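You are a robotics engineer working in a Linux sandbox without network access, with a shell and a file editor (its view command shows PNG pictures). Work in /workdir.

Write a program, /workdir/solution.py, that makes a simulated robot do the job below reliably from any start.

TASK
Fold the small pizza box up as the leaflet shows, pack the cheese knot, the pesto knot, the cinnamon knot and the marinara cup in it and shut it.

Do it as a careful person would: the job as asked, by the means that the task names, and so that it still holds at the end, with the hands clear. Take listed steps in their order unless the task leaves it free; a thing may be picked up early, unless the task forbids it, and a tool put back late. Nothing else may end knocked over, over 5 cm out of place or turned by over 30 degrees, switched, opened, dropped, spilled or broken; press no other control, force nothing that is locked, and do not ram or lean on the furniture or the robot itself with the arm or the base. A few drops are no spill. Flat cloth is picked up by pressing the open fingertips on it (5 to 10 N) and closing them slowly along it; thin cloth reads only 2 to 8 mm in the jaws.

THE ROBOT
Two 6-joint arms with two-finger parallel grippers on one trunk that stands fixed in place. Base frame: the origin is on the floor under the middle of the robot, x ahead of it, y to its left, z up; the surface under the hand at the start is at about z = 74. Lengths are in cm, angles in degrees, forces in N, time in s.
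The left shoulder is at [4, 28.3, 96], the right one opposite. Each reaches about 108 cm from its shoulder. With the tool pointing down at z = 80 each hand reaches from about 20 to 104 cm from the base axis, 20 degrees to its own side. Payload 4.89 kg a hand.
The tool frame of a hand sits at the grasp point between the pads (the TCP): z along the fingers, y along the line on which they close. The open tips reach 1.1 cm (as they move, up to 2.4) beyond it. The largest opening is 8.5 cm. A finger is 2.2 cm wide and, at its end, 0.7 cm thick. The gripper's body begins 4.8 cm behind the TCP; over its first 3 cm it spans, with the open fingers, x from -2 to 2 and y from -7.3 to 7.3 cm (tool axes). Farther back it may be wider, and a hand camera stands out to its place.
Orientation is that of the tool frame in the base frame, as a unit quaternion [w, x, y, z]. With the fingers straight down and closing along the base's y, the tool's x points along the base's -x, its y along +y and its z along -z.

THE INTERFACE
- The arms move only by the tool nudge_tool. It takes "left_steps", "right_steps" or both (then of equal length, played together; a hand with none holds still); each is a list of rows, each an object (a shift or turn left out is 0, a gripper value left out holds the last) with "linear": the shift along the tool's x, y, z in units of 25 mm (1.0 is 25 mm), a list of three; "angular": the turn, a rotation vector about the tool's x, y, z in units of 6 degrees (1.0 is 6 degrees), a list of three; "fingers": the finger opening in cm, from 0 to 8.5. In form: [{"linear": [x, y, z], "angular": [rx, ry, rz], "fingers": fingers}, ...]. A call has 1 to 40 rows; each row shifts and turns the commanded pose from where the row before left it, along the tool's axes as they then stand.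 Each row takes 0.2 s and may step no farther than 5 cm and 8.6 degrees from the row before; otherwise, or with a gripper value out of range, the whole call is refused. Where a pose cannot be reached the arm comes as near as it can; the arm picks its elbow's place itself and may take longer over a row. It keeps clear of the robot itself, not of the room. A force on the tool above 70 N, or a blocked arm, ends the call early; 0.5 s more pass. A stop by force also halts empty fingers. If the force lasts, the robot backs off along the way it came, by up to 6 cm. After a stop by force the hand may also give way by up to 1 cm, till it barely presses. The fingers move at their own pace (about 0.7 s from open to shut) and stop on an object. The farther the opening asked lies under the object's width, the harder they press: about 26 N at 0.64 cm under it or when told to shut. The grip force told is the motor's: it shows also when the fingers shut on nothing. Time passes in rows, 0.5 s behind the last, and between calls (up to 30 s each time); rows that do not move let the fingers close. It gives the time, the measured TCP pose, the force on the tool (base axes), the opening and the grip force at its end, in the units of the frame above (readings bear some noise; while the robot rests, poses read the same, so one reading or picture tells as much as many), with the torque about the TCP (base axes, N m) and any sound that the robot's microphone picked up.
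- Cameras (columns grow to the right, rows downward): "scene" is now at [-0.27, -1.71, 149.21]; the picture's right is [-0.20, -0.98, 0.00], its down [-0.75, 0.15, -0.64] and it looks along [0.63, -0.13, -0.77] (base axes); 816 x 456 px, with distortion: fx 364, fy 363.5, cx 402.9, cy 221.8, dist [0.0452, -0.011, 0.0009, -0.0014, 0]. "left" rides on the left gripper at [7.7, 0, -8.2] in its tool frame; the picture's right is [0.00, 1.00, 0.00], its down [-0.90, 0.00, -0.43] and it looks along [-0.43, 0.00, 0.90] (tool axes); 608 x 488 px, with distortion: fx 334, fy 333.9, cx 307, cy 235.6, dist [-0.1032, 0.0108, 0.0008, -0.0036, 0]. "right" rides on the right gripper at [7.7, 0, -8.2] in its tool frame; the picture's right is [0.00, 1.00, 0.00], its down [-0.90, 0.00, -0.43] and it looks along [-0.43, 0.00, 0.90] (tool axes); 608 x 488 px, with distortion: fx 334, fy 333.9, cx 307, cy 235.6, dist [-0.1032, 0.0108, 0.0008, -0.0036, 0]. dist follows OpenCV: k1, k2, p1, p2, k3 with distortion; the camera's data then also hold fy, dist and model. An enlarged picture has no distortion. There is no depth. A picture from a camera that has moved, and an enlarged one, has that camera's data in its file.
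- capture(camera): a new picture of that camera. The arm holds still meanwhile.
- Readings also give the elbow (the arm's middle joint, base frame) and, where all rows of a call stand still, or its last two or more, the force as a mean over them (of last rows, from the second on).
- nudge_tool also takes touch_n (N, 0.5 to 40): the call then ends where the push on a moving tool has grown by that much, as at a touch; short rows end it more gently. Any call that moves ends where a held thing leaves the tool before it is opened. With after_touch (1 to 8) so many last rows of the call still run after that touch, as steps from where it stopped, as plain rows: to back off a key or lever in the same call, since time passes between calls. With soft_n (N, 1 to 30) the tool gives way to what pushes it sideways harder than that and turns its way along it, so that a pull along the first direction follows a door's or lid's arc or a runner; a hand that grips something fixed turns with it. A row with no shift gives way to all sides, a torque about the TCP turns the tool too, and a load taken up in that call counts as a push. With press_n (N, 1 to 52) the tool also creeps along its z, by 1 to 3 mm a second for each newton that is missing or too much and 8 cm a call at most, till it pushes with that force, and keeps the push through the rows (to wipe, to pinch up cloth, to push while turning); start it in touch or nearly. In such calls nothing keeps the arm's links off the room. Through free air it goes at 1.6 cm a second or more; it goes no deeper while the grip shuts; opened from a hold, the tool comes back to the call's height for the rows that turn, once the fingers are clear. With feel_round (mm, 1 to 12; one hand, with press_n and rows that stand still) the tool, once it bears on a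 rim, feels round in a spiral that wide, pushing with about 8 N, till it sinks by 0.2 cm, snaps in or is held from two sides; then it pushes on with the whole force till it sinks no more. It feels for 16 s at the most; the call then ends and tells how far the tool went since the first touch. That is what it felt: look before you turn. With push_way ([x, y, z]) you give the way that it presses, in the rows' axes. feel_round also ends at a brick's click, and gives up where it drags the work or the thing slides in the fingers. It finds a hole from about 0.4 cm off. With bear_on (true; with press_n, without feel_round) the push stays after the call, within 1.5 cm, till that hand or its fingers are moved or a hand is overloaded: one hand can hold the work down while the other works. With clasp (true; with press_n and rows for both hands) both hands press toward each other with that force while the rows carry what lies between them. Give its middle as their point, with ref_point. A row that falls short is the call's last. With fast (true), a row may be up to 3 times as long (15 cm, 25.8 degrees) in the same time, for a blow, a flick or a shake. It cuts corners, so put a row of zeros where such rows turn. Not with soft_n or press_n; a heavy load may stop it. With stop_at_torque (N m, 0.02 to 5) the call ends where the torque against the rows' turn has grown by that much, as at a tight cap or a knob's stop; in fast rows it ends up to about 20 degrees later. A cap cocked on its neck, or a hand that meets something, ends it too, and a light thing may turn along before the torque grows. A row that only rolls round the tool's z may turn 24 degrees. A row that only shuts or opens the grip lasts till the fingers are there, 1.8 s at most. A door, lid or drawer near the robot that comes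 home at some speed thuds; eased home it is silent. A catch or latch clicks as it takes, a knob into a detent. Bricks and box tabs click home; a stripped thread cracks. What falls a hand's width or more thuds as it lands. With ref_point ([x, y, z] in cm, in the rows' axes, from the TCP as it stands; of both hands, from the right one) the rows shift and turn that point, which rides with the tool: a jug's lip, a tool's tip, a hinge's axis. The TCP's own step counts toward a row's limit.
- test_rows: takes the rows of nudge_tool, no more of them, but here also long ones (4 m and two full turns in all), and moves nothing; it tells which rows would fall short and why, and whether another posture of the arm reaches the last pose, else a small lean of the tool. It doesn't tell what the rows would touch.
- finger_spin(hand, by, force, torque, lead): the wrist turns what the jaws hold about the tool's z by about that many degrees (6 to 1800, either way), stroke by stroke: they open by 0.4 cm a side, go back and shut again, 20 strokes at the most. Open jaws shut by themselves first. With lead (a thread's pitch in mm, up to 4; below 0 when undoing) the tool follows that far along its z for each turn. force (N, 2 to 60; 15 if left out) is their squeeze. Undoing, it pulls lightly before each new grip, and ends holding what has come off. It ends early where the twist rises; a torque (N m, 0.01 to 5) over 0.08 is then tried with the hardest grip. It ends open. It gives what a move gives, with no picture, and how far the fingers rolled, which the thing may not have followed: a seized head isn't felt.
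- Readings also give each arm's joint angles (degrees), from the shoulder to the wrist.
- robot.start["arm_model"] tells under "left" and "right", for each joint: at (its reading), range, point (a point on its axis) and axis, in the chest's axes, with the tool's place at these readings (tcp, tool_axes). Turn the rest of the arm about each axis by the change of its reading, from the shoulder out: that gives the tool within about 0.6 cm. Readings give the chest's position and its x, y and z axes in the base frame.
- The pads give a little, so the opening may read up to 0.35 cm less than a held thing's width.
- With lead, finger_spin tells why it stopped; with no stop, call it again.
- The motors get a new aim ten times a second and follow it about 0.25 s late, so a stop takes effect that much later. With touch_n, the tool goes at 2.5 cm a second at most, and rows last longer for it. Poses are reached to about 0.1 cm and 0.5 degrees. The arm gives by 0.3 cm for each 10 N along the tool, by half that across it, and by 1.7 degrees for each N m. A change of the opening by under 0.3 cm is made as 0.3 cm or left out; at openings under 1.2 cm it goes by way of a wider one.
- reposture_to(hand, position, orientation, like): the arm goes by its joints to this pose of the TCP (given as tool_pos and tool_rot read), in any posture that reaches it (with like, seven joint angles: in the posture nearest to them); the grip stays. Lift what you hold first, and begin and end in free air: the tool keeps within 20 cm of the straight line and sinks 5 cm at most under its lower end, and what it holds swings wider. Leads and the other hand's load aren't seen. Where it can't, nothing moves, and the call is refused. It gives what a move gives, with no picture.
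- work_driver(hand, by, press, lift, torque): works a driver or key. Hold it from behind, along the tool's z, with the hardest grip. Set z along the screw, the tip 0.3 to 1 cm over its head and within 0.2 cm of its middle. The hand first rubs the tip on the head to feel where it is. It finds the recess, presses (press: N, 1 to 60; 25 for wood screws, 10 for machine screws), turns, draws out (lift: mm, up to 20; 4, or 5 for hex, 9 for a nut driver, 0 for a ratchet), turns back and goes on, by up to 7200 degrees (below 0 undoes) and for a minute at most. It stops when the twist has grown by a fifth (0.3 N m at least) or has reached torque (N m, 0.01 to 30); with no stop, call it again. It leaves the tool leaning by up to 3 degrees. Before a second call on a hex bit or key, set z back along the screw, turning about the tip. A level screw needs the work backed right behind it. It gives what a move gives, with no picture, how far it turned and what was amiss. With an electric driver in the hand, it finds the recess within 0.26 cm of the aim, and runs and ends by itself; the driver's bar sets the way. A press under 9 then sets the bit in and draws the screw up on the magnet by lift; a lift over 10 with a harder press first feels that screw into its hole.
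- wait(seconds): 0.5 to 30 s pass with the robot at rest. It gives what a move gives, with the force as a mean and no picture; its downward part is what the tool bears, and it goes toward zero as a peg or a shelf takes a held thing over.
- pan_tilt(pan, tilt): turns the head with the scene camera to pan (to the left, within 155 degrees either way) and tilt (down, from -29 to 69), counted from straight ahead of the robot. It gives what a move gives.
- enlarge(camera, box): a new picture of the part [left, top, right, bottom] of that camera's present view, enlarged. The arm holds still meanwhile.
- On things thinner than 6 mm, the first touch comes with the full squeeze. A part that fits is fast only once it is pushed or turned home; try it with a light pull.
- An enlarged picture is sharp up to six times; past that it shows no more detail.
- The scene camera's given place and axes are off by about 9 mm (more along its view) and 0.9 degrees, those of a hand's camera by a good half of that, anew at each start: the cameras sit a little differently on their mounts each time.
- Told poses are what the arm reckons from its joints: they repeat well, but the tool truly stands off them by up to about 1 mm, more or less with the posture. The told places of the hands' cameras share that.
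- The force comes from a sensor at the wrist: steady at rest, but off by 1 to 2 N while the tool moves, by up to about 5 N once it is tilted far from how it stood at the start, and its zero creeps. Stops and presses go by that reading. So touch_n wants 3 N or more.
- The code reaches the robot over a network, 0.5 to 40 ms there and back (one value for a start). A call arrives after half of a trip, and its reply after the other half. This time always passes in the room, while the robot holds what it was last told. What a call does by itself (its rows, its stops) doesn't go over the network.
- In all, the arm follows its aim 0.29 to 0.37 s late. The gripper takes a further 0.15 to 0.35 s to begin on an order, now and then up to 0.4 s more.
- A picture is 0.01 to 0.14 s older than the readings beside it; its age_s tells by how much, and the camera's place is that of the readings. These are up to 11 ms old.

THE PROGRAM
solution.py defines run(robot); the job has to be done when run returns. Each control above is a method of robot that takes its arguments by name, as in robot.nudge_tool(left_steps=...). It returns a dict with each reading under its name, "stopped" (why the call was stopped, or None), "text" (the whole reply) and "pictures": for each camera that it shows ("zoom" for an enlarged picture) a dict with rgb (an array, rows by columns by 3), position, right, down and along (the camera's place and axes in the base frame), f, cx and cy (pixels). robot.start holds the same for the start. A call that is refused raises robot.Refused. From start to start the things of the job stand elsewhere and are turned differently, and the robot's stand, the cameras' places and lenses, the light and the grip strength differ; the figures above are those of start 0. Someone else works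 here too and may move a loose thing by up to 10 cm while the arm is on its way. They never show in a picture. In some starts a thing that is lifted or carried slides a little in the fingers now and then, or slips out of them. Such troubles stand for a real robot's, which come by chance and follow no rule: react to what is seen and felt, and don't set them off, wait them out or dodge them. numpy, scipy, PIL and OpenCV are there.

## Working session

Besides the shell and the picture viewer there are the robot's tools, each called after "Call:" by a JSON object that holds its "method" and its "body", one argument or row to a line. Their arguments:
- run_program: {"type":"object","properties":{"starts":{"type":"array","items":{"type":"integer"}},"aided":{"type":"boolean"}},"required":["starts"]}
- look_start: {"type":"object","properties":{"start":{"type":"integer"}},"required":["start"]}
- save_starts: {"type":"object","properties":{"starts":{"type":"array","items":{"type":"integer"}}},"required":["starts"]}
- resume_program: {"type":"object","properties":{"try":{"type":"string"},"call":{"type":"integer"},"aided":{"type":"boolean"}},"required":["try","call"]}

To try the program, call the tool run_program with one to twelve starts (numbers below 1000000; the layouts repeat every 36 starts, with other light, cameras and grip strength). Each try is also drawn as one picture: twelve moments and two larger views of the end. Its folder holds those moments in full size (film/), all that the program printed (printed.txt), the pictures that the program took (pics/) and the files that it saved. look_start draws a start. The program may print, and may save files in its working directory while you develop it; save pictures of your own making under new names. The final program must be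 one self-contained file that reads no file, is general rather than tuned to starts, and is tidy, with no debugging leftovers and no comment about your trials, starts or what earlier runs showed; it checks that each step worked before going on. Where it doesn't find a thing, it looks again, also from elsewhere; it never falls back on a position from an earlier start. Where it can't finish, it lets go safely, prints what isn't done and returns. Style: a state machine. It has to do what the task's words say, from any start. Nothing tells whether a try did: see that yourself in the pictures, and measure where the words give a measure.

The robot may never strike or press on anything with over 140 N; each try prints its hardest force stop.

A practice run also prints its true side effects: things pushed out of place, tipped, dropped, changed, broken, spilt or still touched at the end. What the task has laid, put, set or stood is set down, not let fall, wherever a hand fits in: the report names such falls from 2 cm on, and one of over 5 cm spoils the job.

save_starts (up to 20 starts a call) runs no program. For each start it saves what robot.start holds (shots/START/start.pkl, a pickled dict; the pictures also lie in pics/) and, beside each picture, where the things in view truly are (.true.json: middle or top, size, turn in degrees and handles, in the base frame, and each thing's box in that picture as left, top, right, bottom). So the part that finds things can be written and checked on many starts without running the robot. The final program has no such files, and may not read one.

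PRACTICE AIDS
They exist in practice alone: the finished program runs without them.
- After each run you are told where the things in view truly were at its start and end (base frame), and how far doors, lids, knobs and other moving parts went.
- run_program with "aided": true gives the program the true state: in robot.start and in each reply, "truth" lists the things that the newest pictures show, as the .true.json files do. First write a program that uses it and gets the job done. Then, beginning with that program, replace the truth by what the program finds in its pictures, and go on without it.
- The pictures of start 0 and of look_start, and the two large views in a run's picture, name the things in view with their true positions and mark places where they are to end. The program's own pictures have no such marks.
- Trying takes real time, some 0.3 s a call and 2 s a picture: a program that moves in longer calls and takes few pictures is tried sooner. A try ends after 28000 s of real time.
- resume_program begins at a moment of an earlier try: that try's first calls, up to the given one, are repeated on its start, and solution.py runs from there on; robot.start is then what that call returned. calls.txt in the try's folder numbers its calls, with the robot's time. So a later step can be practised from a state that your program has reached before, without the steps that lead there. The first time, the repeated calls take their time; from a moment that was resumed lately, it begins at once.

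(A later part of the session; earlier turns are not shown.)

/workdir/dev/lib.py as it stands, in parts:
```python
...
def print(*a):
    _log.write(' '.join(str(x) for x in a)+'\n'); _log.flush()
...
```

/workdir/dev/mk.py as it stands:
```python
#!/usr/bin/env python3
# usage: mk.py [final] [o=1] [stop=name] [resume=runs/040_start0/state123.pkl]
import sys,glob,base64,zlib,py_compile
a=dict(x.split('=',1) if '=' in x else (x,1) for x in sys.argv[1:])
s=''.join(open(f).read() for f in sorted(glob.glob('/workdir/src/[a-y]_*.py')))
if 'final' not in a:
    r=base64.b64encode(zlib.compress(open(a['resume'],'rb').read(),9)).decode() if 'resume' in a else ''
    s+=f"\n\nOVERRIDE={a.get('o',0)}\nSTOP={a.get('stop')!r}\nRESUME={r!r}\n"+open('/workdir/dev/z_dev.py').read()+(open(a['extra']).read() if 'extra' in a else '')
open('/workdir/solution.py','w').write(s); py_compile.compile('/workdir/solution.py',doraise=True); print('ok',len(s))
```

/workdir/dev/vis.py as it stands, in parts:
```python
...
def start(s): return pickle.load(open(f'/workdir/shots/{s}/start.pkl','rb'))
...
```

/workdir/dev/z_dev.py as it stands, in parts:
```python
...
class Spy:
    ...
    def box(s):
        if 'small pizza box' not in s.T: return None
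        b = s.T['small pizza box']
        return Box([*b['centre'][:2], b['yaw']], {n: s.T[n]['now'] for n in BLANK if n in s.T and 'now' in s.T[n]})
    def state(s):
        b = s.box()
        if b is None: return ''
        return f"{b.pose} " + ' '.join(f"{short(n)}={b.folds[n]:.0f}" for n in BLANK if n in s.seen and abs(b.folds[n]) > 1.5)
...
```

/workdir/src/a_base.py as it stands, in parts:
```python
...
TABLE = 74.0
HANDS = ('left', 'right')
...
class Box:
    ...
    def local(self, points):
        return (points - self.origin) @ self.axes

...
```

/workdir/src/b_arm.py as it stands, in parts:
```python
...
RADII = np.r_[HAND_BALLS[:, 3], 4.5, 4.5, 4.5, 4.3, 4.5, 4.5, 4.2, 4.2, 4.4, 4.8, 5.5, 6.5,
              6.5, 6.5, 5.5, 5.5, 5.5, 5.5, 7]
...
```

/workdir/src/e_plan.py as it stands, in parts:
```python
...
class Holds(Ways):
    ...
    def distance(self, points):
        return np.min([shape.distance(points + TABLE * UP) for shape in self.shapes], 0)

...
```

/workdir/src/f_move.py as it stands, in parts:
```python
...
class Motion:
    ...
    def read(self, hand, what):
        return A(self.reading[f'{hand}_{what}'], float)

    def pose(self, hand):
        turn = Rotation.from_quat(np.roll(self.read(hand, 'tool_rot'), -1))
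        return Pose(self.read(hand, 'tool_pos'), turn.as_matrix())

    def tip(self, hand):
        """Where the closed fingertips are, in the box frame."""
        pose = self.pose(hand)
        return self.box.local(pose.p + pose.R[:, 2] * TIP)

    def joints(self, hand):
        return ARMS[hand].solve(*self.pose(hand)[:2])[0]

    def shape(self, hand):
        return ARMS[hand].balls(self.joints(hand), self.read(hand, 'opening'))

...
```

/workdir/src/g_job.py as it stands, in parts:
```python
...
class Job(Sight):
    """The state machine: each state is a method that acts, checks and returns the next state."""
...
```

View /workdir/dev/ends_072.png

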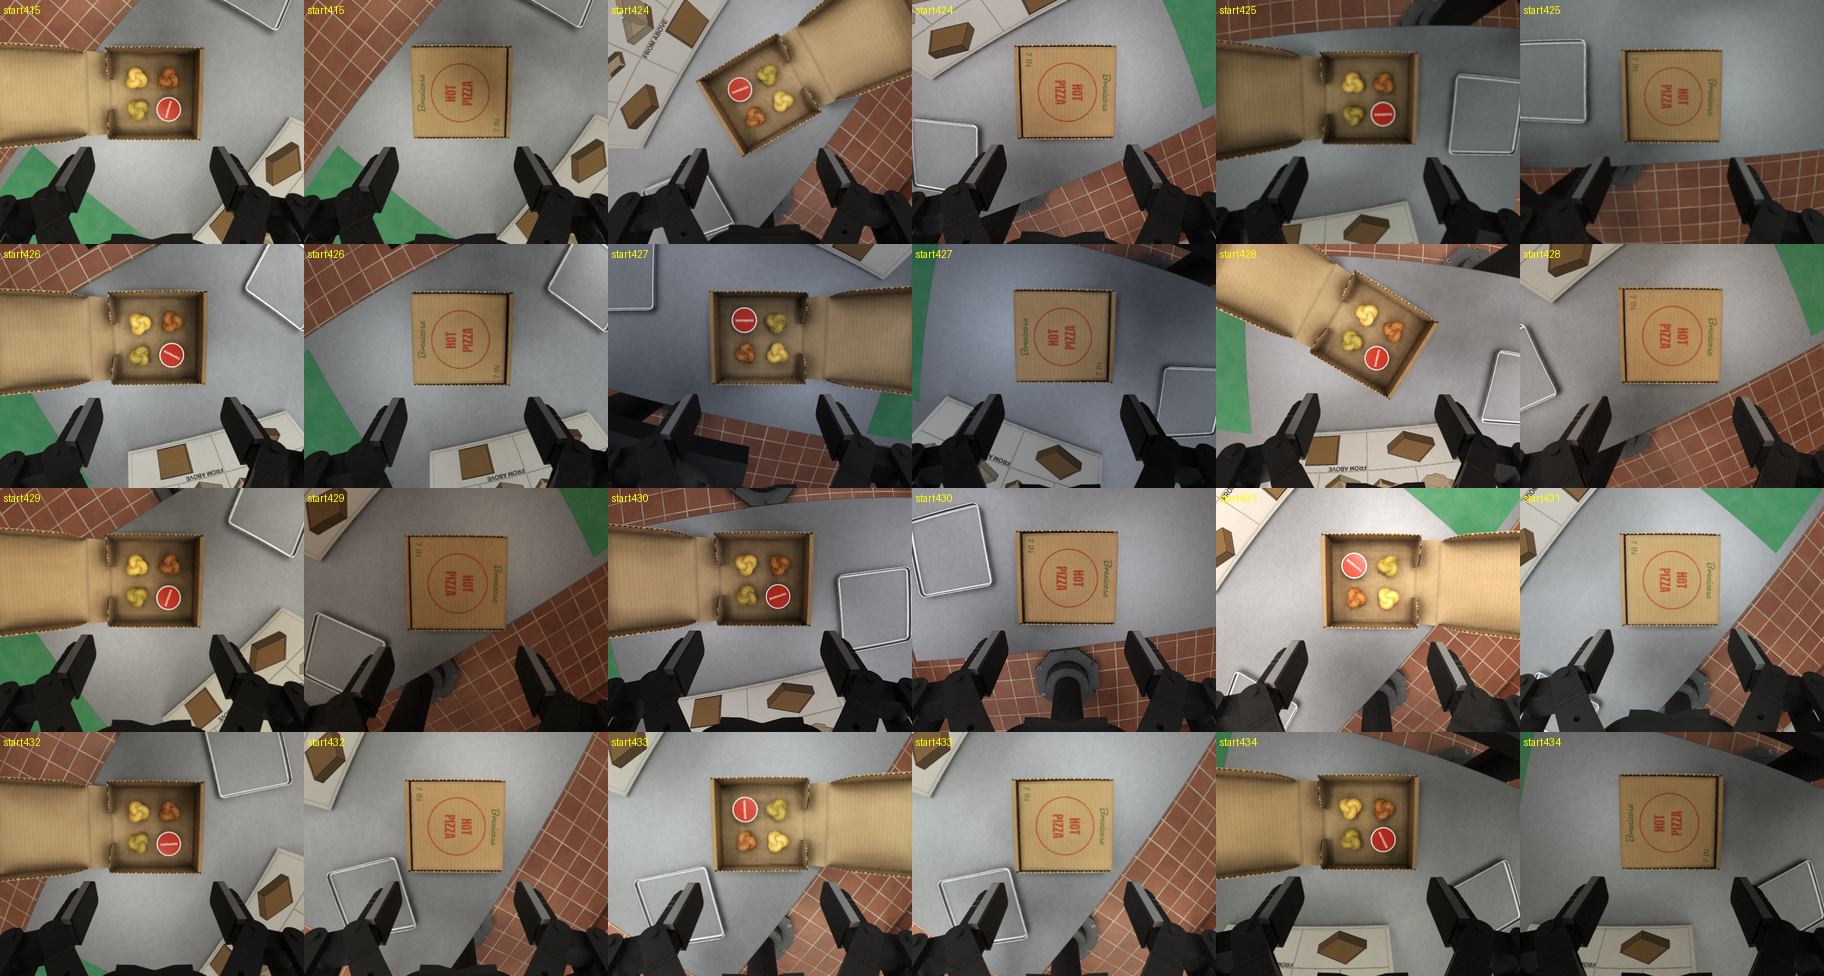

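```bash
cd /workdir; cat > dev/x_fore.py <<'E'

def run(robot):
    import builtins
    P = builtins.print
    spy = Spy(robot); job = spy.job = Job(spy)
    P(robot.start['text'][:300] if robot.start.get('stopped') else 'not stopped')
    for c in ('scene', 'left', 'right'): spy.capture(camera=c)
    job.box = spy.box(); P(spy.state())
    for h in HANDS:
        P(h, 'tip', job.tip(h), 'axis', job.box.axes.T @ job.pose(h).R[:, 2], 'F', job.read(h, 'force'), 'q', job.joints(h))
    s = job.shape('left')
    pickle.dump((job.reading, job.box.pose, job.box.folds), open('fore.pkl', 'wb'))
    for k, (b, r, d) in enumerate(zip(s, RADII, job.box.distance(s))):
        if b[2] - r < TABLE + 9: P(k, 'world', b, 'local', job.box.local(b), 'r', r, 'box gap %.1f' % (d - r), 'table gap %.1f' % (b[2] - r - TABLE))
    robot.pan_tilt(pan=-45, tilt=52); spy.capture(camera='scene')
    robot.enlarge(camera='scene', box=[270, 130, 600, 330])
E
python3 dev/mk.py o=0 extra=dev/x_fore.py; sed -n '/^class Holds/,/^class Task/p' src/e_plan.py; sed -n '1,200p' src/b_arm.py | sed -n '/RADII\|BERTHS/p;/def balls/,/return/p'
```

```text
ok 106634
class Holds(Ways):
    """Ways to press a closed, leaning hand on one of the points, clear of the box in all states."""
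    WRIST = slice(17, 25)

    def __init__(self, points, states):
        self.shapes, ways, costs = [Box(folds=state) for state in states], [], []
        for point, lean, toward, spin in product(points, (20, 30, 42, 54), range(0, 360, 30), (180, 0)):
            R = down(toward + spin, lean, toward)
            tip = A([*point, CARD + 1.1 * sin(lean)])
            ways.append([(tip, R), (hovering(tip, R), R), ((tip + hovering(tip, R)) / 2, R)])
            costs.append(0.03 * lean + 1.5 * (lean > 45) + 0.1 * norm(A(point) - points[0]))
        found = Ways(ways)
        balls = hand_balls(found.p[:, 0], found.R[:, 0])[:, 2:]
        gap = (np.minimum(self.distance(balls), balls[..., 2]) - HAND_BALLS[2:, 3]).min(1)
        keep = np.flatnonzero(gap > 0.6)
        super().__init__([ways[k] for k in keep], [costs[k] + max(0, 1.5 - gap[k]) for k in keep])

    def distance(self, points):
        return np.min([shape.distance(points + TABLE * UP) for shape in self.shapes], 0)

    def rate(self, room, hand, box):
        margin, balls = super().rate(room, hand, box)
        usable = margin > 0
        if usable.any():
            gaps = self.distance(box.local(balls[usable, 0, self.WRIST])) - RADII[self.WRIST]
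            margin[usable] = np.minimum(margin[usable], gaps.min(-1) - 0.3)
        return margin, balls


class Task:
RADII = np.r_[HAND_BALLS[:, 3], 4.5, 4.5, 4.5, 4.3, 4.5, 4.5, 4.2, 4.2, 4.4, 4.8, 5.5, 6.5,
BERTHS = np.r_[HAND_BALLS[:, 3], 5, 5, 5, 4.8, 5, 6, 5.7, 4.7, 4.9, 5.3, 6, 7,
    return (np.sqrt(np.maximum(square, 0)) - BERTHS[some, None] - BERTHS[some]).min((-1, -2))
    def balls(self, q, opening=0):
        p, R, links = self.chain(q)
        return np.concatenate([hand_balls(p, R, opening), links], -2)
```

Call:
{"method": "resume_program", "body": {
  "try": "072_start434",
  "call": 77,
  "aided": true
}}

```text
start 434: the program ran to its end; ended at 189 s after 6 calls; force stops 0; side effects: knot box is still touched; marinara cup is still touched; picture: runs/073_start434/film.png
truly, at the start (base frame, cm): small pizza box middle [48.3, -68.1, 74.1], turned -137.0 degrees; cheese knot middle [53.9, -9.1, 75.7], turned -138.0 degrees; small pizza box inside top [48.4, -68.2, 74.3], turned -137.0 degrees; pesto knot middle [47.7, -14.8, 75.7], turned -88.0 degrees; cinnamon knot middle [59.5, -15.4, 75.7], turned -38.0 degrees; marinara cup middle [53.3, -21.0, 75.7], turned -138.0 degrees; small pizza box left front ear middle [48.5, -51.2, 74.1], turned to -0.0 degrees (shut 90.0, open 0.0); small pizza box front wall middle [40.0, -59.2, 74.1], turned to -0.0 degrees (shut 90.0, open 0.0); small pizza box wall top middle [38.0, -57.0, 74.1], turned to -0.0 degrees (shut 90.0, open 0.0); small pizza box inner wall middle [36.1, -55.0, 74.1], turned to -0.0 degrees (shut 90.0, open 0.0); order tray middle [53.6, -15.1, 74.6], turned -138.0 degrees; small pizza box left side middle [56.9, -60.2, 74.1], turned to 0.0 degrees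 (shut 90.0, open 0.0); small pizza box right front ear middle [31.4, -67.1, 74.1], turned to -0.0 degrees (shut 90.0, open 0.0); small pizza box right side middle [39.7, -76.1, 74.1], turned to 0.0 degrees (shut 90.0, open 0.0); small pizza box left back ear middle [65.2, -69.1, 74.1], turned to 0.0 degrees (shut 90.0, open 0.0); small pizza box back wall middle [56.6, -77.1, 74.1], turned to -0.0 degrees (shut 90.0, open 0.0)
truly, at the end (base frame, cm): small pizza box middle [42.6, -56.9, 74.1], turned 19.0 degrees; small pizza box inside top [42.6, -56.7, 74.3], turned 19.0 degrees; pesto knot middle [47.8, -14.8, 75.7], turned -88.0 degrees; cinnamon knot middle [59.6, -15.3, 75.7], turned -38.0 degrees; marinara cup middle [54.0, -20.8, 76.1], turned -137.0 degrees; small pizza box back wall middle [38.6, -45.3, 74.1], turned to 0.0 degrees (shut 90.0, open 0.0); small pizza box left side middle [34.0, -59.9, 76.7], turned to 90.0 degrees (shut 90.0, open 0.0); small pizza box left back ear middle [28.5, -49.5, 76.7], turned to -37.6 degrees (shut 90.0, open 0.0); small pizza box right side middle [53.7, -53.1, 74.2], turned to 0.0 degrees (shut 90.0, open 0.0); small pizza box right back ear middle [49.7, -41.6, 74.2], turned to 0.3 degrees (shut 90.0, open 0.0); small pizza box front wall middle [46.6, -68.5, 74.2], turned to 0.1 degrees (shut 90.0, open 0.0); small pizza box left front ear middle [36.1, -71.5, 76.7], turned to -37.6 degrees (shut 90.0, open 0.0); small pizza box right front ear middle [57.7, -64.6, 74.2], turned to 0.1 degrees (shut 90.0, open 0.0); small pizza box wall top middle [47.6, -71.2, 74.2], turned to 0.0 degrees (shut 90.0, open 0.0); small pizza box lid middle [34.8, -34.3, 74.1], turned to -0.0 degrees (shut 90.0, open 0.0);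 box leaflet middle [79.2, -55.2, 87.3], turned -73.0 degrees
truly, parts that move: small pizza box left front ear turns from 90 (shut) to 0 (open) degrees: -0 at the start, -71 to -0 on the way, -37.6 at the end; small pizza box front wall turns from 90 (shut) to 0 (open) degrees: -0 at the start, -0 to 0.1 on the way, 0.1 at the end; small pizza box wall top turns from 90 (shut) to 0 (open) degrees: -0 at the start, -0 to -0 on the way, 0 at the end; small pizza box inner wall turns from 90 (shut) to 0 (open) degrees: -0 at the start, -0 to -0 on the way, 0 at the end; small pizza box left side turns from 90 (shut) to 0 (open) degrees: 0 at the start, 0 to 158.6 on the way, 90 at the end; small pizza box right front ear turns from 90 (shut) to 0 (open) degrees: -0 at the start, -0 to 0.1 on the way, 0.1 at the end; small pizza box right side turns from 90 (shut) to 0 (open) degrees: 0 at the start, 0 to 0.1 on the way, 0 at the end; small pizza box left back ear turns from 90 (shut) to 0 (open) degrees: 0 at the start, -70.9 to 0 on the way, -37.6 at the end
clock: 187.3
left_tool_pos: [39.84, -53.26, 76.55]
left_tool_rot: [-0.352, -0.56, 0.686, -0.302]
left_force: [3.8, -3.8, 4.4]
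left_mean force: [2.78, -1.84, 9.73]
left_torque: [0.43, 0.09, -0.23]
left_opening: 0.0
left_grasp_force: 19.5
left_joint angles: [54.6, 81.5, 0.0, 37.7, 164.6, 54.1, 148.5]

[ 42.6 -56.9  19. ] LS=90 LFE=-38 LBE=-38
left tip [-2.37  2.64  1.2 ] axis [-0.4  -0.72 -0.57] F [ 3.8 -3.8  4.4] q [ 54.6   81.5   37.59 164.4   54.07 148.46]
right tip [16.25 -0.06 12.02] axis [ 0. -0. -1.] F [-0.7 -0.2  0. ] q [-25.2   14.39 114.49 129.04  90.03 -44.65]
0 world [ 39.65 -54.31  75.81] local [-1.95  3.41  1.81] r 1.1 box gap 6.0 table gap 0.7
1 world [ 39.93 -52.77  76.89] local [-1.18  4.77  2.89] r 1.3 box gap 6.5 table gap 1.6
2 world [ 39.07 -50.77  78.12] local [-1.34  6.95  4.12] r 1.7 box gap 6.0 table gap 2.4
3 world [ 41.42 -51.22  78.17] local [0.74 5.75 4.17] r 1.7 box gap 8.0 table gap 2.5
4 world [ 37.65 -48.48  79.45] local [-1.94  9.57  5.45] r 2.0 box gap 5.1 table gap 3.5
5 world [ 43.54 -49.62  79.57] local [3.26 6.58 5.57] r 2.0 box gap 10.3 table gap 3.6
6 world [ 36.66 -46.62  80.56] local [-2.27 11.66  6.56] r 2.1 box gap 5.1 table gap 4.5
7 world [ 45.1  -48.25  80.74] local [5.18 7.36 6.74] r 2.1 box gap 12.2 table gap 4.6
8 world [ 41.07 -46.38  81.39] local [ 1.98 10.44  7.39] r 3.8 box gap 7.4 table gap 3.6
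9 world [ 41.58 -43.55  83.38] local [ 3.38 12.96  9.38] r 4.3 box gap 9.2 table gap 5.1
12 world [ 42.05 -41.58  78.71] local [ 4.47 14.66  4.71] r 2.2 box gap 12.3 table gap 2.5
13 world [ 42.23 -39.91  85.95] local [ 5.18 16.19 11.95] r 4.2 box gap 12.9 table gap 7.7
17 world [ 41.31 -30.81  86.78] local [ 7.27 25.09 12.78] r 4.5 box gap 19.2 table gap 8.3
18 world [ 39.27 -27.95  83.22] local [ 6.28 28.46  9.22] r 4.5 box gap 19.6 table gap 4.7
19 world [ 38.05 -26.23  81.09] local [ 5.68 30.48  7.09] r 4.5 box gap 20.2 table gap 2.6
20 world [ 44.89 -23.95  83.22] local [12.9  30.41  9.22] r 4.3 box gap 26.2 table gap 4.9
21 world [ 50.19 -20.18  83.22] local [19.13 32.24  9.22] r 4.5 box gap 32.0 table gap 4.7
22 world [ 51.82 -19.02  83.22] local [21.05 32.81  9.22] r 4.5 box gap 33.8 table gap 4.7
23 world [ 46.89 -15.53  86.4 ] local [17.52 37.72 12.4 ] r 4.2 box gap 34.8 table gap 8.2
```

```bash
cd /workdir; ls runs/073_start434/pics | tail -8; sed -n '/^def tray_under/,$p' src/d_room.py; sed -n '1,91p' src/b_arm.py | sed -n '/^HAND_BALLS/,/^def hand_balls/p;/def chain/,/def solve/p'; sed -n '/^class Ways/,/^class Holds/p' src/e_plan.py
```

```text
102_left.json
102_left.png
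103_right.json
103_right.png
105_scene.json
105_scene.png
106_zoom.json
106_zoom.png
def tray_under(things):
    """The map cells of the square tray on which the things stand two by two."""
    places = A(list(things.values()))
    offsets = (places - places.mean(0)) @ (1, 1j)
    yaw = np.degrees(np.angle((offsets ** 4).sum())) / 4 + 45
    return (abs((GRID - places.mean(0)) @ rot(UP, yaw)[:2, :2]) < 9.7).all(-1)


class Room:
    """The table top and what stands on it, as maps of distances."""
    TALL, LOW = 28.0, 3.5

    def __init__(self):
        self.maps = np.full(GRID_SIZE + (3,), 99, np.float32)
        self.maps[..., 1] = 31 - GRID[..., 0]

    def chart(self, views, box, tray):
        """Until this is done, tall things are taken to stand everywhere ahead of the robot."""
        blank = footprint(box, 1.5)
        bare, floor, seen = np.any([ground_in(view, blank) for view in views], 0)
        top = best_rectangle(np.where(bare & ~floor, 1, -1.0 * (floor & ~bare)).astype(np.float32))
        free = ndimage.binary_closing(bare | blank | (depth_in(tray) > -3), iterations=4)
        tall = ndimage.binary_opening(seen & ~free & (depth_in(top) > 2.5), iterations=5)
        parts, _ = ndimage.label(tall)
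        tall |= depth_in(tall & (np.bincount(parts.ravel())[parts] * CELL ** 2 < 300)) > -5
        self.maps = np.dstack([depth_in(top), -depth_in(tall), -depth_in(tray) - 0.5])

    def lookup(self, points):
        """At each point: how far it is inside the table's edge, from tall things and from the tray."""
        cells = np.round((points[..., :2] - GRID_LOW) / CELL).astype(int)
        cells = np.clip(cells, 0, A(GRID_SIZE) - 1)
        return np.moveaxis(self.maps[cells[..., 0], cells[..., 1]], -1, 0)

    def clearance(self, balls):
        """How far an arm stays off the table, the things on it and the robot's stand.

        The fingers may touch the table.
        """
        _, tall, low = self.lookup(balls)
        height = balls[..., 2] - TABLE
        blocks = (tall, height - self.TALL), (low, height - self.LOW), (balls[..., 0] - 17, height - 6)
        gap = np.min([np.where((away > 0) & (over > 0), np.hypot(away, over), np.maximum(away, over))
                      for away, over in blocks], 0)
        gap[..., 4:] = np.minimum(gap[..., 4:], height[..., 4:] + 1)
        return (gap - RADII).min(-1)
HAND_BALLS = A([
    [0, 0, 1.3, 1.1], [0, 0, -0.6, 1.3], [0, 1.2, -2.8, 1.7], [0, -1.2, -2.8, 1.7],
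    [0, 3, -5.2, 2], [0, -3, -5.2, 2], [0, 4.3, -7.2, 2.1], [0, -4.3, -7.2, 2.1],
    [0, 0, -8.5, 3.8], [0, 0, -12, 4.3], [8.2, 0, -9.2, 2.2], [5.5, 0, -11, 1.5],
    [-5, 0, -11, 2.2], [0, 0, -16.5, 4.2], [0, 0, -20.5, 4.2], [0, 0, -24, 4.8], [0, 0, -27, 4.5]])
SPREAD = A([0.5, -0.5, 0.42, -0.42, 0.28, -0.28, 0.15, -0.15] + [0] * 9)
RADII = np.r_[HAND_BALLS[:, 3], 4.5, 4.5, 4.5, 4.3, 4.5, 4.5, 4.2, 4.2, 4.4, 4.8, 5.5, 6.5,
              6.5, 6.5, 5.5, 5.5, 5.5, 5.5, 7]
BERTHS = np.r_[HAND_BALLS[:, 3], 5, 5, 5, 4.8, 5, 6, 5.7, 4.7, 4.9, 5.3, 6, 7,
               7, 10, 7, 7, 7, 7, 8.5]  # the radii that count from arm to arm


def tip_length(opening):
    """How far the fingertips reach beyond the TCP."""
    return float(np.interp(opening, [2, 3.5, 5, 6.5, 7.5, 8.5], [TIP, 2.28, 2.08, 1.72, 1.42, 1.05]))


def hand_balls(p, R, opening=0):
    def chain(self, q):
        q1, q2, q3, q4, q5, q6 = np.moveaxis(np.radians(q)[..., None], -2, 0)
        u, v = self.plane(q1[..., 0])
        elbow = self.base + self.UPPER * (u * np.sin(q2) + UP * np.cos(q2))
        fore = elbow + self.FORE * (u * np.sin(q2 + q3) + UP * np.cos(q2 + q3))
        pitch = q4 - q2 - q3
        w = u * np.cos(pitch) + UP * np.sin(pitch)
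        z = (u * np.sin(pitch) - UP * np.cos(pitch)) * np.sin(q5) + v * np.cos(q5)
        x = -w * np.cos(q6) + np.cross(z, w) * np.sin(q6) * self.side
        wrist = fore + self.OFFSET * v + self.LINK * w
        links = [wrist - k * w for k in (5, 10, 13)] + [fore + k * v for k in (6.5, 0, -2)]
        links += [fore + (elbow - fore) * k / 6 for k in range(1, 7)] + [elbow + 7 * v]
        links += [elbow + 13.8 * v + (self.base - elbow) * k / 5 for k in range(6)]
        return wrist + self.TOOL * z, np.stack([x, np.cross(z, x), z], -1), np.stack(links, -2)

    def balls(self, q, opening=0):
        p, R, links = self.chain(q)
        return np.concatenate([hand_balls(p, R, opening), links], -2)


ARMS = {hand: Arm(hand) for hand in HANDS}
class Ways:
    """Several ways for one hand to do its part, each a row of (fingertip, orientation)."""

    def __init__(self, ways, costs=None, opening=0):
        self.ways, self.opening = ways, opening
        self.costs = np.zeros(len(ways)) if costs is None else A(costs)
        self.R = A([[R for _, R in way] for way in ways])
        self.tips = A([[tip for tip, _ in way] for way in ways], float)
        self.p = self.tips - self.R[..., 2] * TIP

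    def rate(self, room, hand, box):
        """As `rate_poses`; a way that scrapes the table with a tightly folded arm is a last resort."""
        margin, balls = rate_poses(room, hand, box.world(self.p), box.axes @ self.R, self.opening)
        cramped = norm((box.world(self.tips) - ARMS[hand].base)[..., :2]) < 37
        return np.minimum(margin, np.where(cramped & (self.tips[..., 2] < 0.5), 0.8, 9).min(-1)), balls


class Holds(Ways):
```

```bash
cd /workdir; python3 - <<'E'
from PIL import Image
import glob
p=sorted(glob.glob('runs/073_start434/pics/*zoom*.png'))[-1]
im=Image.open(p).convert('RGB'); print(im.size); im.thumbnail((800,500)); im.save('dev/t434.png')
E
```

```text
(816, 453)
```

View /workdir/dev/t434.png

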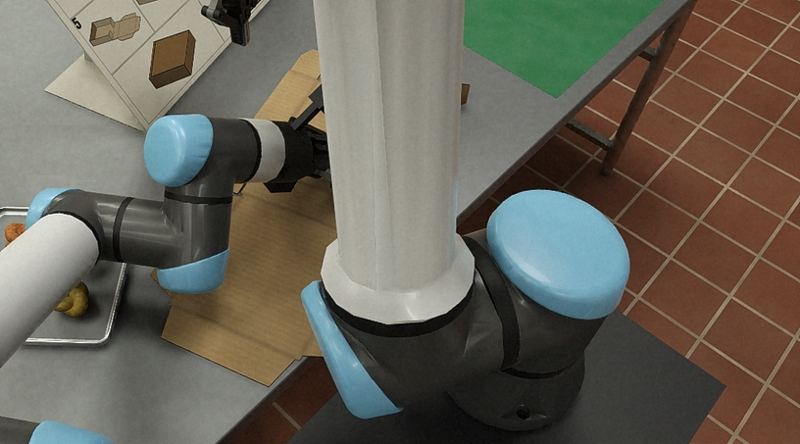

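```bash
cd /workdir && wc -l src/*.py && cat src/b_arm.py && cat src/d_room.py
```

```text
  185 src/a_base.py
   91 src/b_arm.py
  253 src/c_see.py
  172 src/d_room.py
  488 src/e_plan.py
  330 src/f_move.py
  510 src/g_job.py
 2029 total


# ---------------------------------------------------------------------------------- the arms

TIP = 2.37
HAND_BALLS = A([
    [0, 0, 1.3, 1.1], [0, 0, -0.6, 1.3], [0, 1.2, -2.8, 1.7], [0, -1.2, -2.8, 1.7],
    [0, 3, -5.2, 2], [0, -3, -5.2, 2], [0, 4.3, -7.2, 2.1], [0, -4.3, -7.2, 2.1],
    [0, 0, -8.5, 3.8], [0, 0, -12, 4.3], [8.2, 0, -9.2, 2.2], [5.5, 0, -11, 1.5],
    [-5, 0, -11, 2.2], [0, 0, -16.5, 4.2], [0, 0, -20.5, 4.2], [0, 0, -24, 4.8], [0, 0, -27, 4.5]])
SPREAD = A([0.5, -0.5, 0.42, -0.42, 0.28, -0.28, 0.15, -0.15] + [0] * 9)
RADII = np.r_[HAND_BALLS[:, 3], 4.5, 4.5, 4.5, 4.3, 4.5, 4.5, 4.2, 4.2, 4.4, 4.8, 5.5, 6.5,
              6.5, 6.5, 5.5, 5.5, 5.5, 5.5, 7]
BERTHS = np.r_[HAND_BALLS[:, 3], 5, 5, 5, 4.8, 5, 6, 5.7, 4.7, 4.9, 5.3, 6, 7,
               7, 10, 7, 7, 7, 7, 8.5]  # the radii that count from arm to arm


def tip_length(opening):
    """How far the fingertips reach beyond the TCP."""
    return float(np.interp(opening, [2, 3.5, 5, 6.5, 7.5, 8.5], [TIP, 2.28, 2.08, 1.72, 1.42, 1.05]))


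def hand_balls(p, R, opening=0):
    centres = HAND_BALLS[:, :3] + np.outer(SPREAD * opening, Y)
    return p[..., None, :] + centres @ np.swapaxes(R, -1, -2)


def ball_gap(a, b, some=slice(None)):
    """The gap between two arms, each given as its row of balls, of which `some` are looked at."""
    a, b = a[..., some, :], b[..., some, :]
    square = dot(a, a)[..., :, None] + dot(b, b)[..., None, :] - 2 * a @ np.swapaxes(b, -1, -2)
    return (np.sqrt(np.maximum(square, 0)) - BERTHS[some, None] - BERTHS[some]).min((-1, -2))


class Arm:
    """Closed-form kinematics of one arm with its elbow up, and its shape as a row of balls."""
    UPPER, FORE, OFFSET, LINK, TOOL = 42.5, 39.2, 13.4, 10.0, 24.2
    LIMITS = A([[-170, 170], [-95, 112], [2, 170], [-66, 240], [20, 160], [-175, 175]])

    def __init__(self, hand):
        self.side = 1 if hand == 'left' else -1
        self.base = A([6.0, 42 * self.side, 96])

    def plane(self, q1):
        c, s = np.cos(q1), np.sin(q1)
        return np.stack([c, -self.side * s, 0 * c], -1), np.stack([-s, -self.side * c, 0 * c], -1)

    def solve(self, p, R):
        """Joint angles for tool poses, and how much slack each leaves (below 0: out of reach)."""
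        z = R[..., 2]
        wrist = p - self.TOOL * z - self.base
        radius = np.maximum(norm(wrist[..., :2]), self.OFFSET + 1e-3)
        q1 = np.arctan2(-self.side * wrist[..., 1], wrist[..., 0]) - np.arcsin(self.OFFSET / radius)
        u, v = self.plane(q1)
        pitch = np.arctan2(dot(z, u), -z[..., 2])
        q5 = np.arccos(np.clip(dot(z, v), -1, 1))
        out = dot(wrist, u) - self.LINK * np.cos(pitch)
        up = wrist[..., 2] - self.LINK * np.sin(pitch)
        span = np.hypot(out, up)
        q3 = np.arccos(np.clip((span ** 2 - self.UPPER ** 2 - self.FORE ** 2)
                               / (2 * self.UPPER * self.FORE), -1, 1))
        q2 = np.arctan2(out, up) - np.arctan2(self.FORE * np.sin(q3),
                                              self.UPPER + self.FORE * np.cos(q3))
        w = u * np.cos(pitch)[..., None] + UP * np.sin(pitch)[..., None]
        q6 = np.arctan2(-self.side * dot(R[..., 1], w), -dot(R[..., 0], w))
        q = np.degrees(np.stack([q1, q2, q3, pitch + q2 + q3, q5, q6], -1))
        within = np.minimum(q - self.LIMITS[:, 0], self.LIMITS[:, 1] - q).min(-1)
        reach = np.min([self.UPPER + self.FORE - span, span - 14.8, radius - 22], 0)
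        return q, np.where(reach < 0, reach, np.minimum(reach, within / 3))

    def chain(self, q):
        q1, q2, q3, q4, q5, q6 = np.moveaxis(np.radians(q)[..., None], -2, 0)
        u, v = self.plane(q1[..., 0])
        elbow = self.base + self.UPPER * (u * np.sin(q2) + UP * np.cos(q2))
        fore = elbow + self.FORE * (u * np.sin(q2 + q3) + UP * np.cos(q2 + q3))
        pitch = q4 - q2 - q3
        w = u * np.cos(pitch) + UP * np.sin(pitch)
        z = (u * np.sin(pitch) - UP * np.cos(pitch)) * np.sin(q5) + v * np.cos(q5)
        x = -w * np.cos(q6) + np.cross(z, w) * np.sin(q6) * self.side
        wrist = fore + self.OFFSET * v + self.LINK * w
        links = [wrist - k * w for k in (5, 10, 13)] + [fore + k * v for k in (6.5, 0, -2)]
        links += [fore + (elbow - fore) * k / 6 for k in range(1, 7)] + [elbow + 7 * v]
        links += [elbow + 13.8 * v + (self.base - elbow) * k / 5 for k in range(6)]
        return wrist + self.TOOL * z, np.stack([x, np.cross(z, x), z], -1), np.stack(links, -2)

    def balls(self, q, opening=0):
        p, R, links = self.chain(q)
        return np.concatenate([hand_balls(p, R, opening), links], -2)


ARMS = {hand: Arm(hand) for hand in HANDS}


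# ---------------------------------------------------------------------------------- the table

THINGS = ('cheese knot', 'pesto knot', 'cinnamon knot', 'marinara cup')


def footprint(box, grow=0.0):
    """The map cells under the box."""
    mask = np.zeros(GRID_SIZE, np.uint8)
    for name in BLANK:
        cells = (box.corners(name)[:, 1::-1] - GRID_LOW[::-1]) / CELL
        cv2.fillConvexPoly(mask, np.round(cells).astype(np.int32), 1)
    return depth_in(mask == 0) <= grow


def depth_in(mask):
    """How far inside the mask each cell lies; below 0 outside it."""
    if mask.all() or not mask.any():
        return np.full(mask.shape, 99.0 if mask.any() else -99.0)
    return CELL * (ndimage.distance_transform_edt(mask) - ndimage.distance_transform_edt(~mask))


def learn_colours(views, box):
    """Take each camera's colours of card and table from the flat blank and its surroundings."""
    on, around = footprint(box, -1.5), footprint(box, 7) & ~footprint(box, 2)
    for camera in {view.camera for view in views}:
        laid = [(view.from_above(view.colour)[..., :2], view.from_above(view.seen) > 0.99)
                for view in views if view.camera is camera]
        card = np.concatenate([colour[on & seen] for colour, seen in laid])
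        table = np.concatenate([colour[around & seen] for colour, seen in laid])
        if len(card) > 500:
            camera.card = np.median(card, 0)
            camera.table = camera.card + (-0.18, 0.32)
            grey = table[norm(table - camera.table) < 0.12]
            if len(grey) > 200:
                camera.table = np.median(grey, 0)


def ground_in(view, blank):
    """Which cells a view shows as bare table top (or mat), as the floor below, and at all."""
    smooth = cv2.GaussianBlur(view.colour, (0, 0), 1.5)
    light = cv2.GaussianBlur(view.colour[..., 2], (0, 0), 0.8)
    rough = view.from_above(cv2.morphologyEx(light, cv2.MORPH_GRADIENT, np.ones((5, 5))))
    tint = view.from_above(smooth)[..., :2] - view.camera.table
    seen = (view.from_above(view.seen) > 0.99) & (norm(GRID - view.eye[:2]) < 1.5 * (view.eye[2] - TABLE))
    grey = seen & (norm(tint) < 0.1) & (tint[..., 0] - tint[..., 1] < 0.085) & (rough < 0.13)
    mat = ndimage.binary_opening(seen & (tint[..., 0] < -0.3), iterations=2)
    known = ndimage.binary_dilation(mat, iterations=3) | blank
    parts, _ = ndimage.label(ndimage.binary_opening(grey | known, iterations=2))
    sizes = np.bincount(parts.ravel())
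    joined = np.isin(parts, parts[blank]) | (sizes[parts] * CELL ** 2 > 900)
    floor = seen & (tint[..., 0] > 0.28) & (tint[..., 1] > -0.35) & ~blank
    return joined & (parts > 0) & (grey | mat), floor, seen


def best_rectangle(votes):
    """The turned rectangle on the map that holds the most votes, as a mask."""
    centre = np.argwhere(votes > 0).mean(0) * CELL + GRID_LOW
    steps = np.arange(-120, 120.0)
    plane = np.stack(np.meshgrid(steps, steps, indexing='ij'), -1)

    def best_at(yaw):
        cells = (centre + plane @ rot(UP, yaw)[:2, :2].T - GRID_LOW) / CELL
        turned = View.read(votes, cells[..., ::-1]) - 1e-3
        limits = [[100, 140], [100, 140]]
        for axis in (0, 1, 0, 1, 0, 1):
            total = np.cumsum(turned.take(range(*limits[1 - axis]), 1 - axis).sum(1 - axis))
            end = (total - np.minimum.accumulate(total)).argmax()
            begin = total[:end + 1].argmin()
            limits[axis] = [begin + 1, max(end + 1, begin + 2)]
        return total[end] - total[begin], yaw, limits

    _, yaw, _ = max(best_at(yaw) for yaw in np.arange(0, 90, 3.0))
    _, yaw, limits = max(best_at(yaw + more) for more in np.arange(-2.5, 2.6, 0.5))
    along = (GRID - centre) @ rot(UP, yaw)[:2, :2] - steps[0] + 0.5
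    return ((along > A(limits)[:, 0]) & (along < A(limits)[:, 1])).all(-1)


def blobs(likeness, least, most):
    """The middles of the round patches of a map whose area lies between two bounds."""
    parts, _ = ndimage.label(ndimage.binary_opening(ndimage.binary_fill_holes(likeness > 0.5)))
    found = []
    for number, window in enumerate(ndimage.find_objects(parts), 1):
        window = tuple(slice(max(0, each.start - 1), each.stop + 1) for each in window)
        part = parts[window] == number
        weight = np.maximum(likeness[window], ndimage.binary_erosion(part)) * ndimage.binary_dilation(part)
        if least < weight.sum() * CELL ** 2 < most:
            middle = (GRID[window] * weight[..., None]).sum((0, 1)) / weight.sum()
            if norm(GRID[window][part] - middle).max() < 3.4:
                found.append(middle)
    return found


def doughy(colour):
    """How much colours, taken against the table's, look like a knot."""
    return np.clip((-colour[..., 1] - 0.42) / 0.12, 0, 1) * (colour[..., 0] > -0.1)


def find_things(view):
    """The knots and the whole cup lids that a view shows, as (middle, colour) and as middles."""
    colour = cv2.GaussianBlur(view.colour, (0, 0), 0.8) - np.r_[view.camera.table, 0].astype(np.float32)
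    seen = ndimage.binary_erosion(view.from_above(view.seen, 2) > 0.99, iterations=5)
    seen &= norm(GRID - view.eye[:2]) < view.eye[2] - TABLE
    low, high = view.from_above(colour, 1.7), view.from_above(colour, 3.05)
    red = np.clip((high[..., 0] + high[..., 1] - 0.06) / 0.1, 0, 1) * (high[..., 0] > 0.1)

    def cell(middle):
        return tuple(np.round((middle - GRID_LOW) / CELL).astype(int))

    knots = [(middle, np.median(low[norm(GRID - middle) < 1.5], 0))
             for middle in blobs(doughy(low), 8, 24) if seen[cell(middle)]]
    return knots, [middle for middle in blobs(red, 16.5, 30)
                   if seen[cell(middle)] and red[abs(norm(GRID - middle) - 4.2) < 0.6].mean() < 0.15]


def name_things(knots, cups):
    """Tell apart three knots and a cup that stand together: the reddest, then the brightest."""
    for cup in sorted(cups, key=lambda cup: sum(norm(knot[0] - cup) for knot in knots)):
        near = [knot for knot in knots if norm(knot[0] - cup) < 22]
        if len(near) == 3:
            near.sort(key=lambda knot: knot[1][0])
            pesto, cheese = sorted(near[:2], key=lambda knot: knot[1][2])
            return dict(zip(THINGS, (cheese[0], pesto[0], near[2][0], cup)))
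    return None


def tray_under(things):
    """The map cells of the square tray on which the things stand two by two."""
    places = A(list(things.values()))
    offsets = (places - places.mean(0)) @ (1, 1j)
    yaw = np.degrees(np.angle((offsets ** 4).sum())) / 4 + 45
    return (abs((GRID - places.mean(0)) @ rot(UP, yaw)[:2, :2]) < 9.7).all(-1)


class Room:
    """The table top and what stands on it, as maps of distances."""
    TALL, LOW = 28.0, 3.5

    def __init__(self):
        self.maps = np.full(GRID_SIZE + (3,), 99, np.float32)
        self.maps[..., 1] = 31 - GRID[..., 0]

    def chart(self, views, box, tray):
        """Until this is done, tall things are taken to stand everywhere ahead of the robot."""
        blank = footprint(box, 1.5)
        bare, floor, seen = np.any([ground_in(view, blank) for view in views], 0)
        top = best_rectangle(np.where(bare & ~floor, 1, -1.0 * (floor & ~bare)).astype(np.float32))
        free = ndimage.binary_closing(bare | blank | (depth_in(tray) > -3), iterations=4)
        tall = ndimage.binary_opening(seen & ~free & (depth_in(top) > 2.5), iterations=5)
        parts, _ = ndimage.label(tall)
        tall |= depth_in(tall & (np.bincount(parts.ravel())[parts] * CELL ** 2 < 300)) > -5
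        self.maps = np.dstack([depth_in(top), -depth_in(tall), -depth_in(tray) - 0.5])

    def lookup(self, points):
        """At each point: how far it is inside the table's edge, from tall things and from the tray."""
        cells = np.round((points[..., :2] - GRID_LOW) / CELL).astype(int)
        cells = np.clip(cells, 0, A(GRID_SIZE) - 1)
        return np.moveaxis(self.maps[cells[..., 0], cells[..., 1]], -1, 0)

    def clearance(self, balls):
        """How far an arm stays off the table, the things on it and the robot's stand.

        The fingers may touch the table.
        """
        _, tall, low = self.lookup(balls)
        height = balls[..., 2] - TABLE
        blocks = (tall, height - self.TALL), (low, height - self.LOW), (balls[..., 0] - 17, height - 6)
        gap = np.min([np.where((away > 0) & (over > 0), np.hypot(away, over), np.maximum(away, over))
                      for away, over in blocks], 0)
        gap[..., 4:] = np.minimum(gap[..., 4:], height[..., 4:] + 1)
        return (gap - RADII).min(-1)
```

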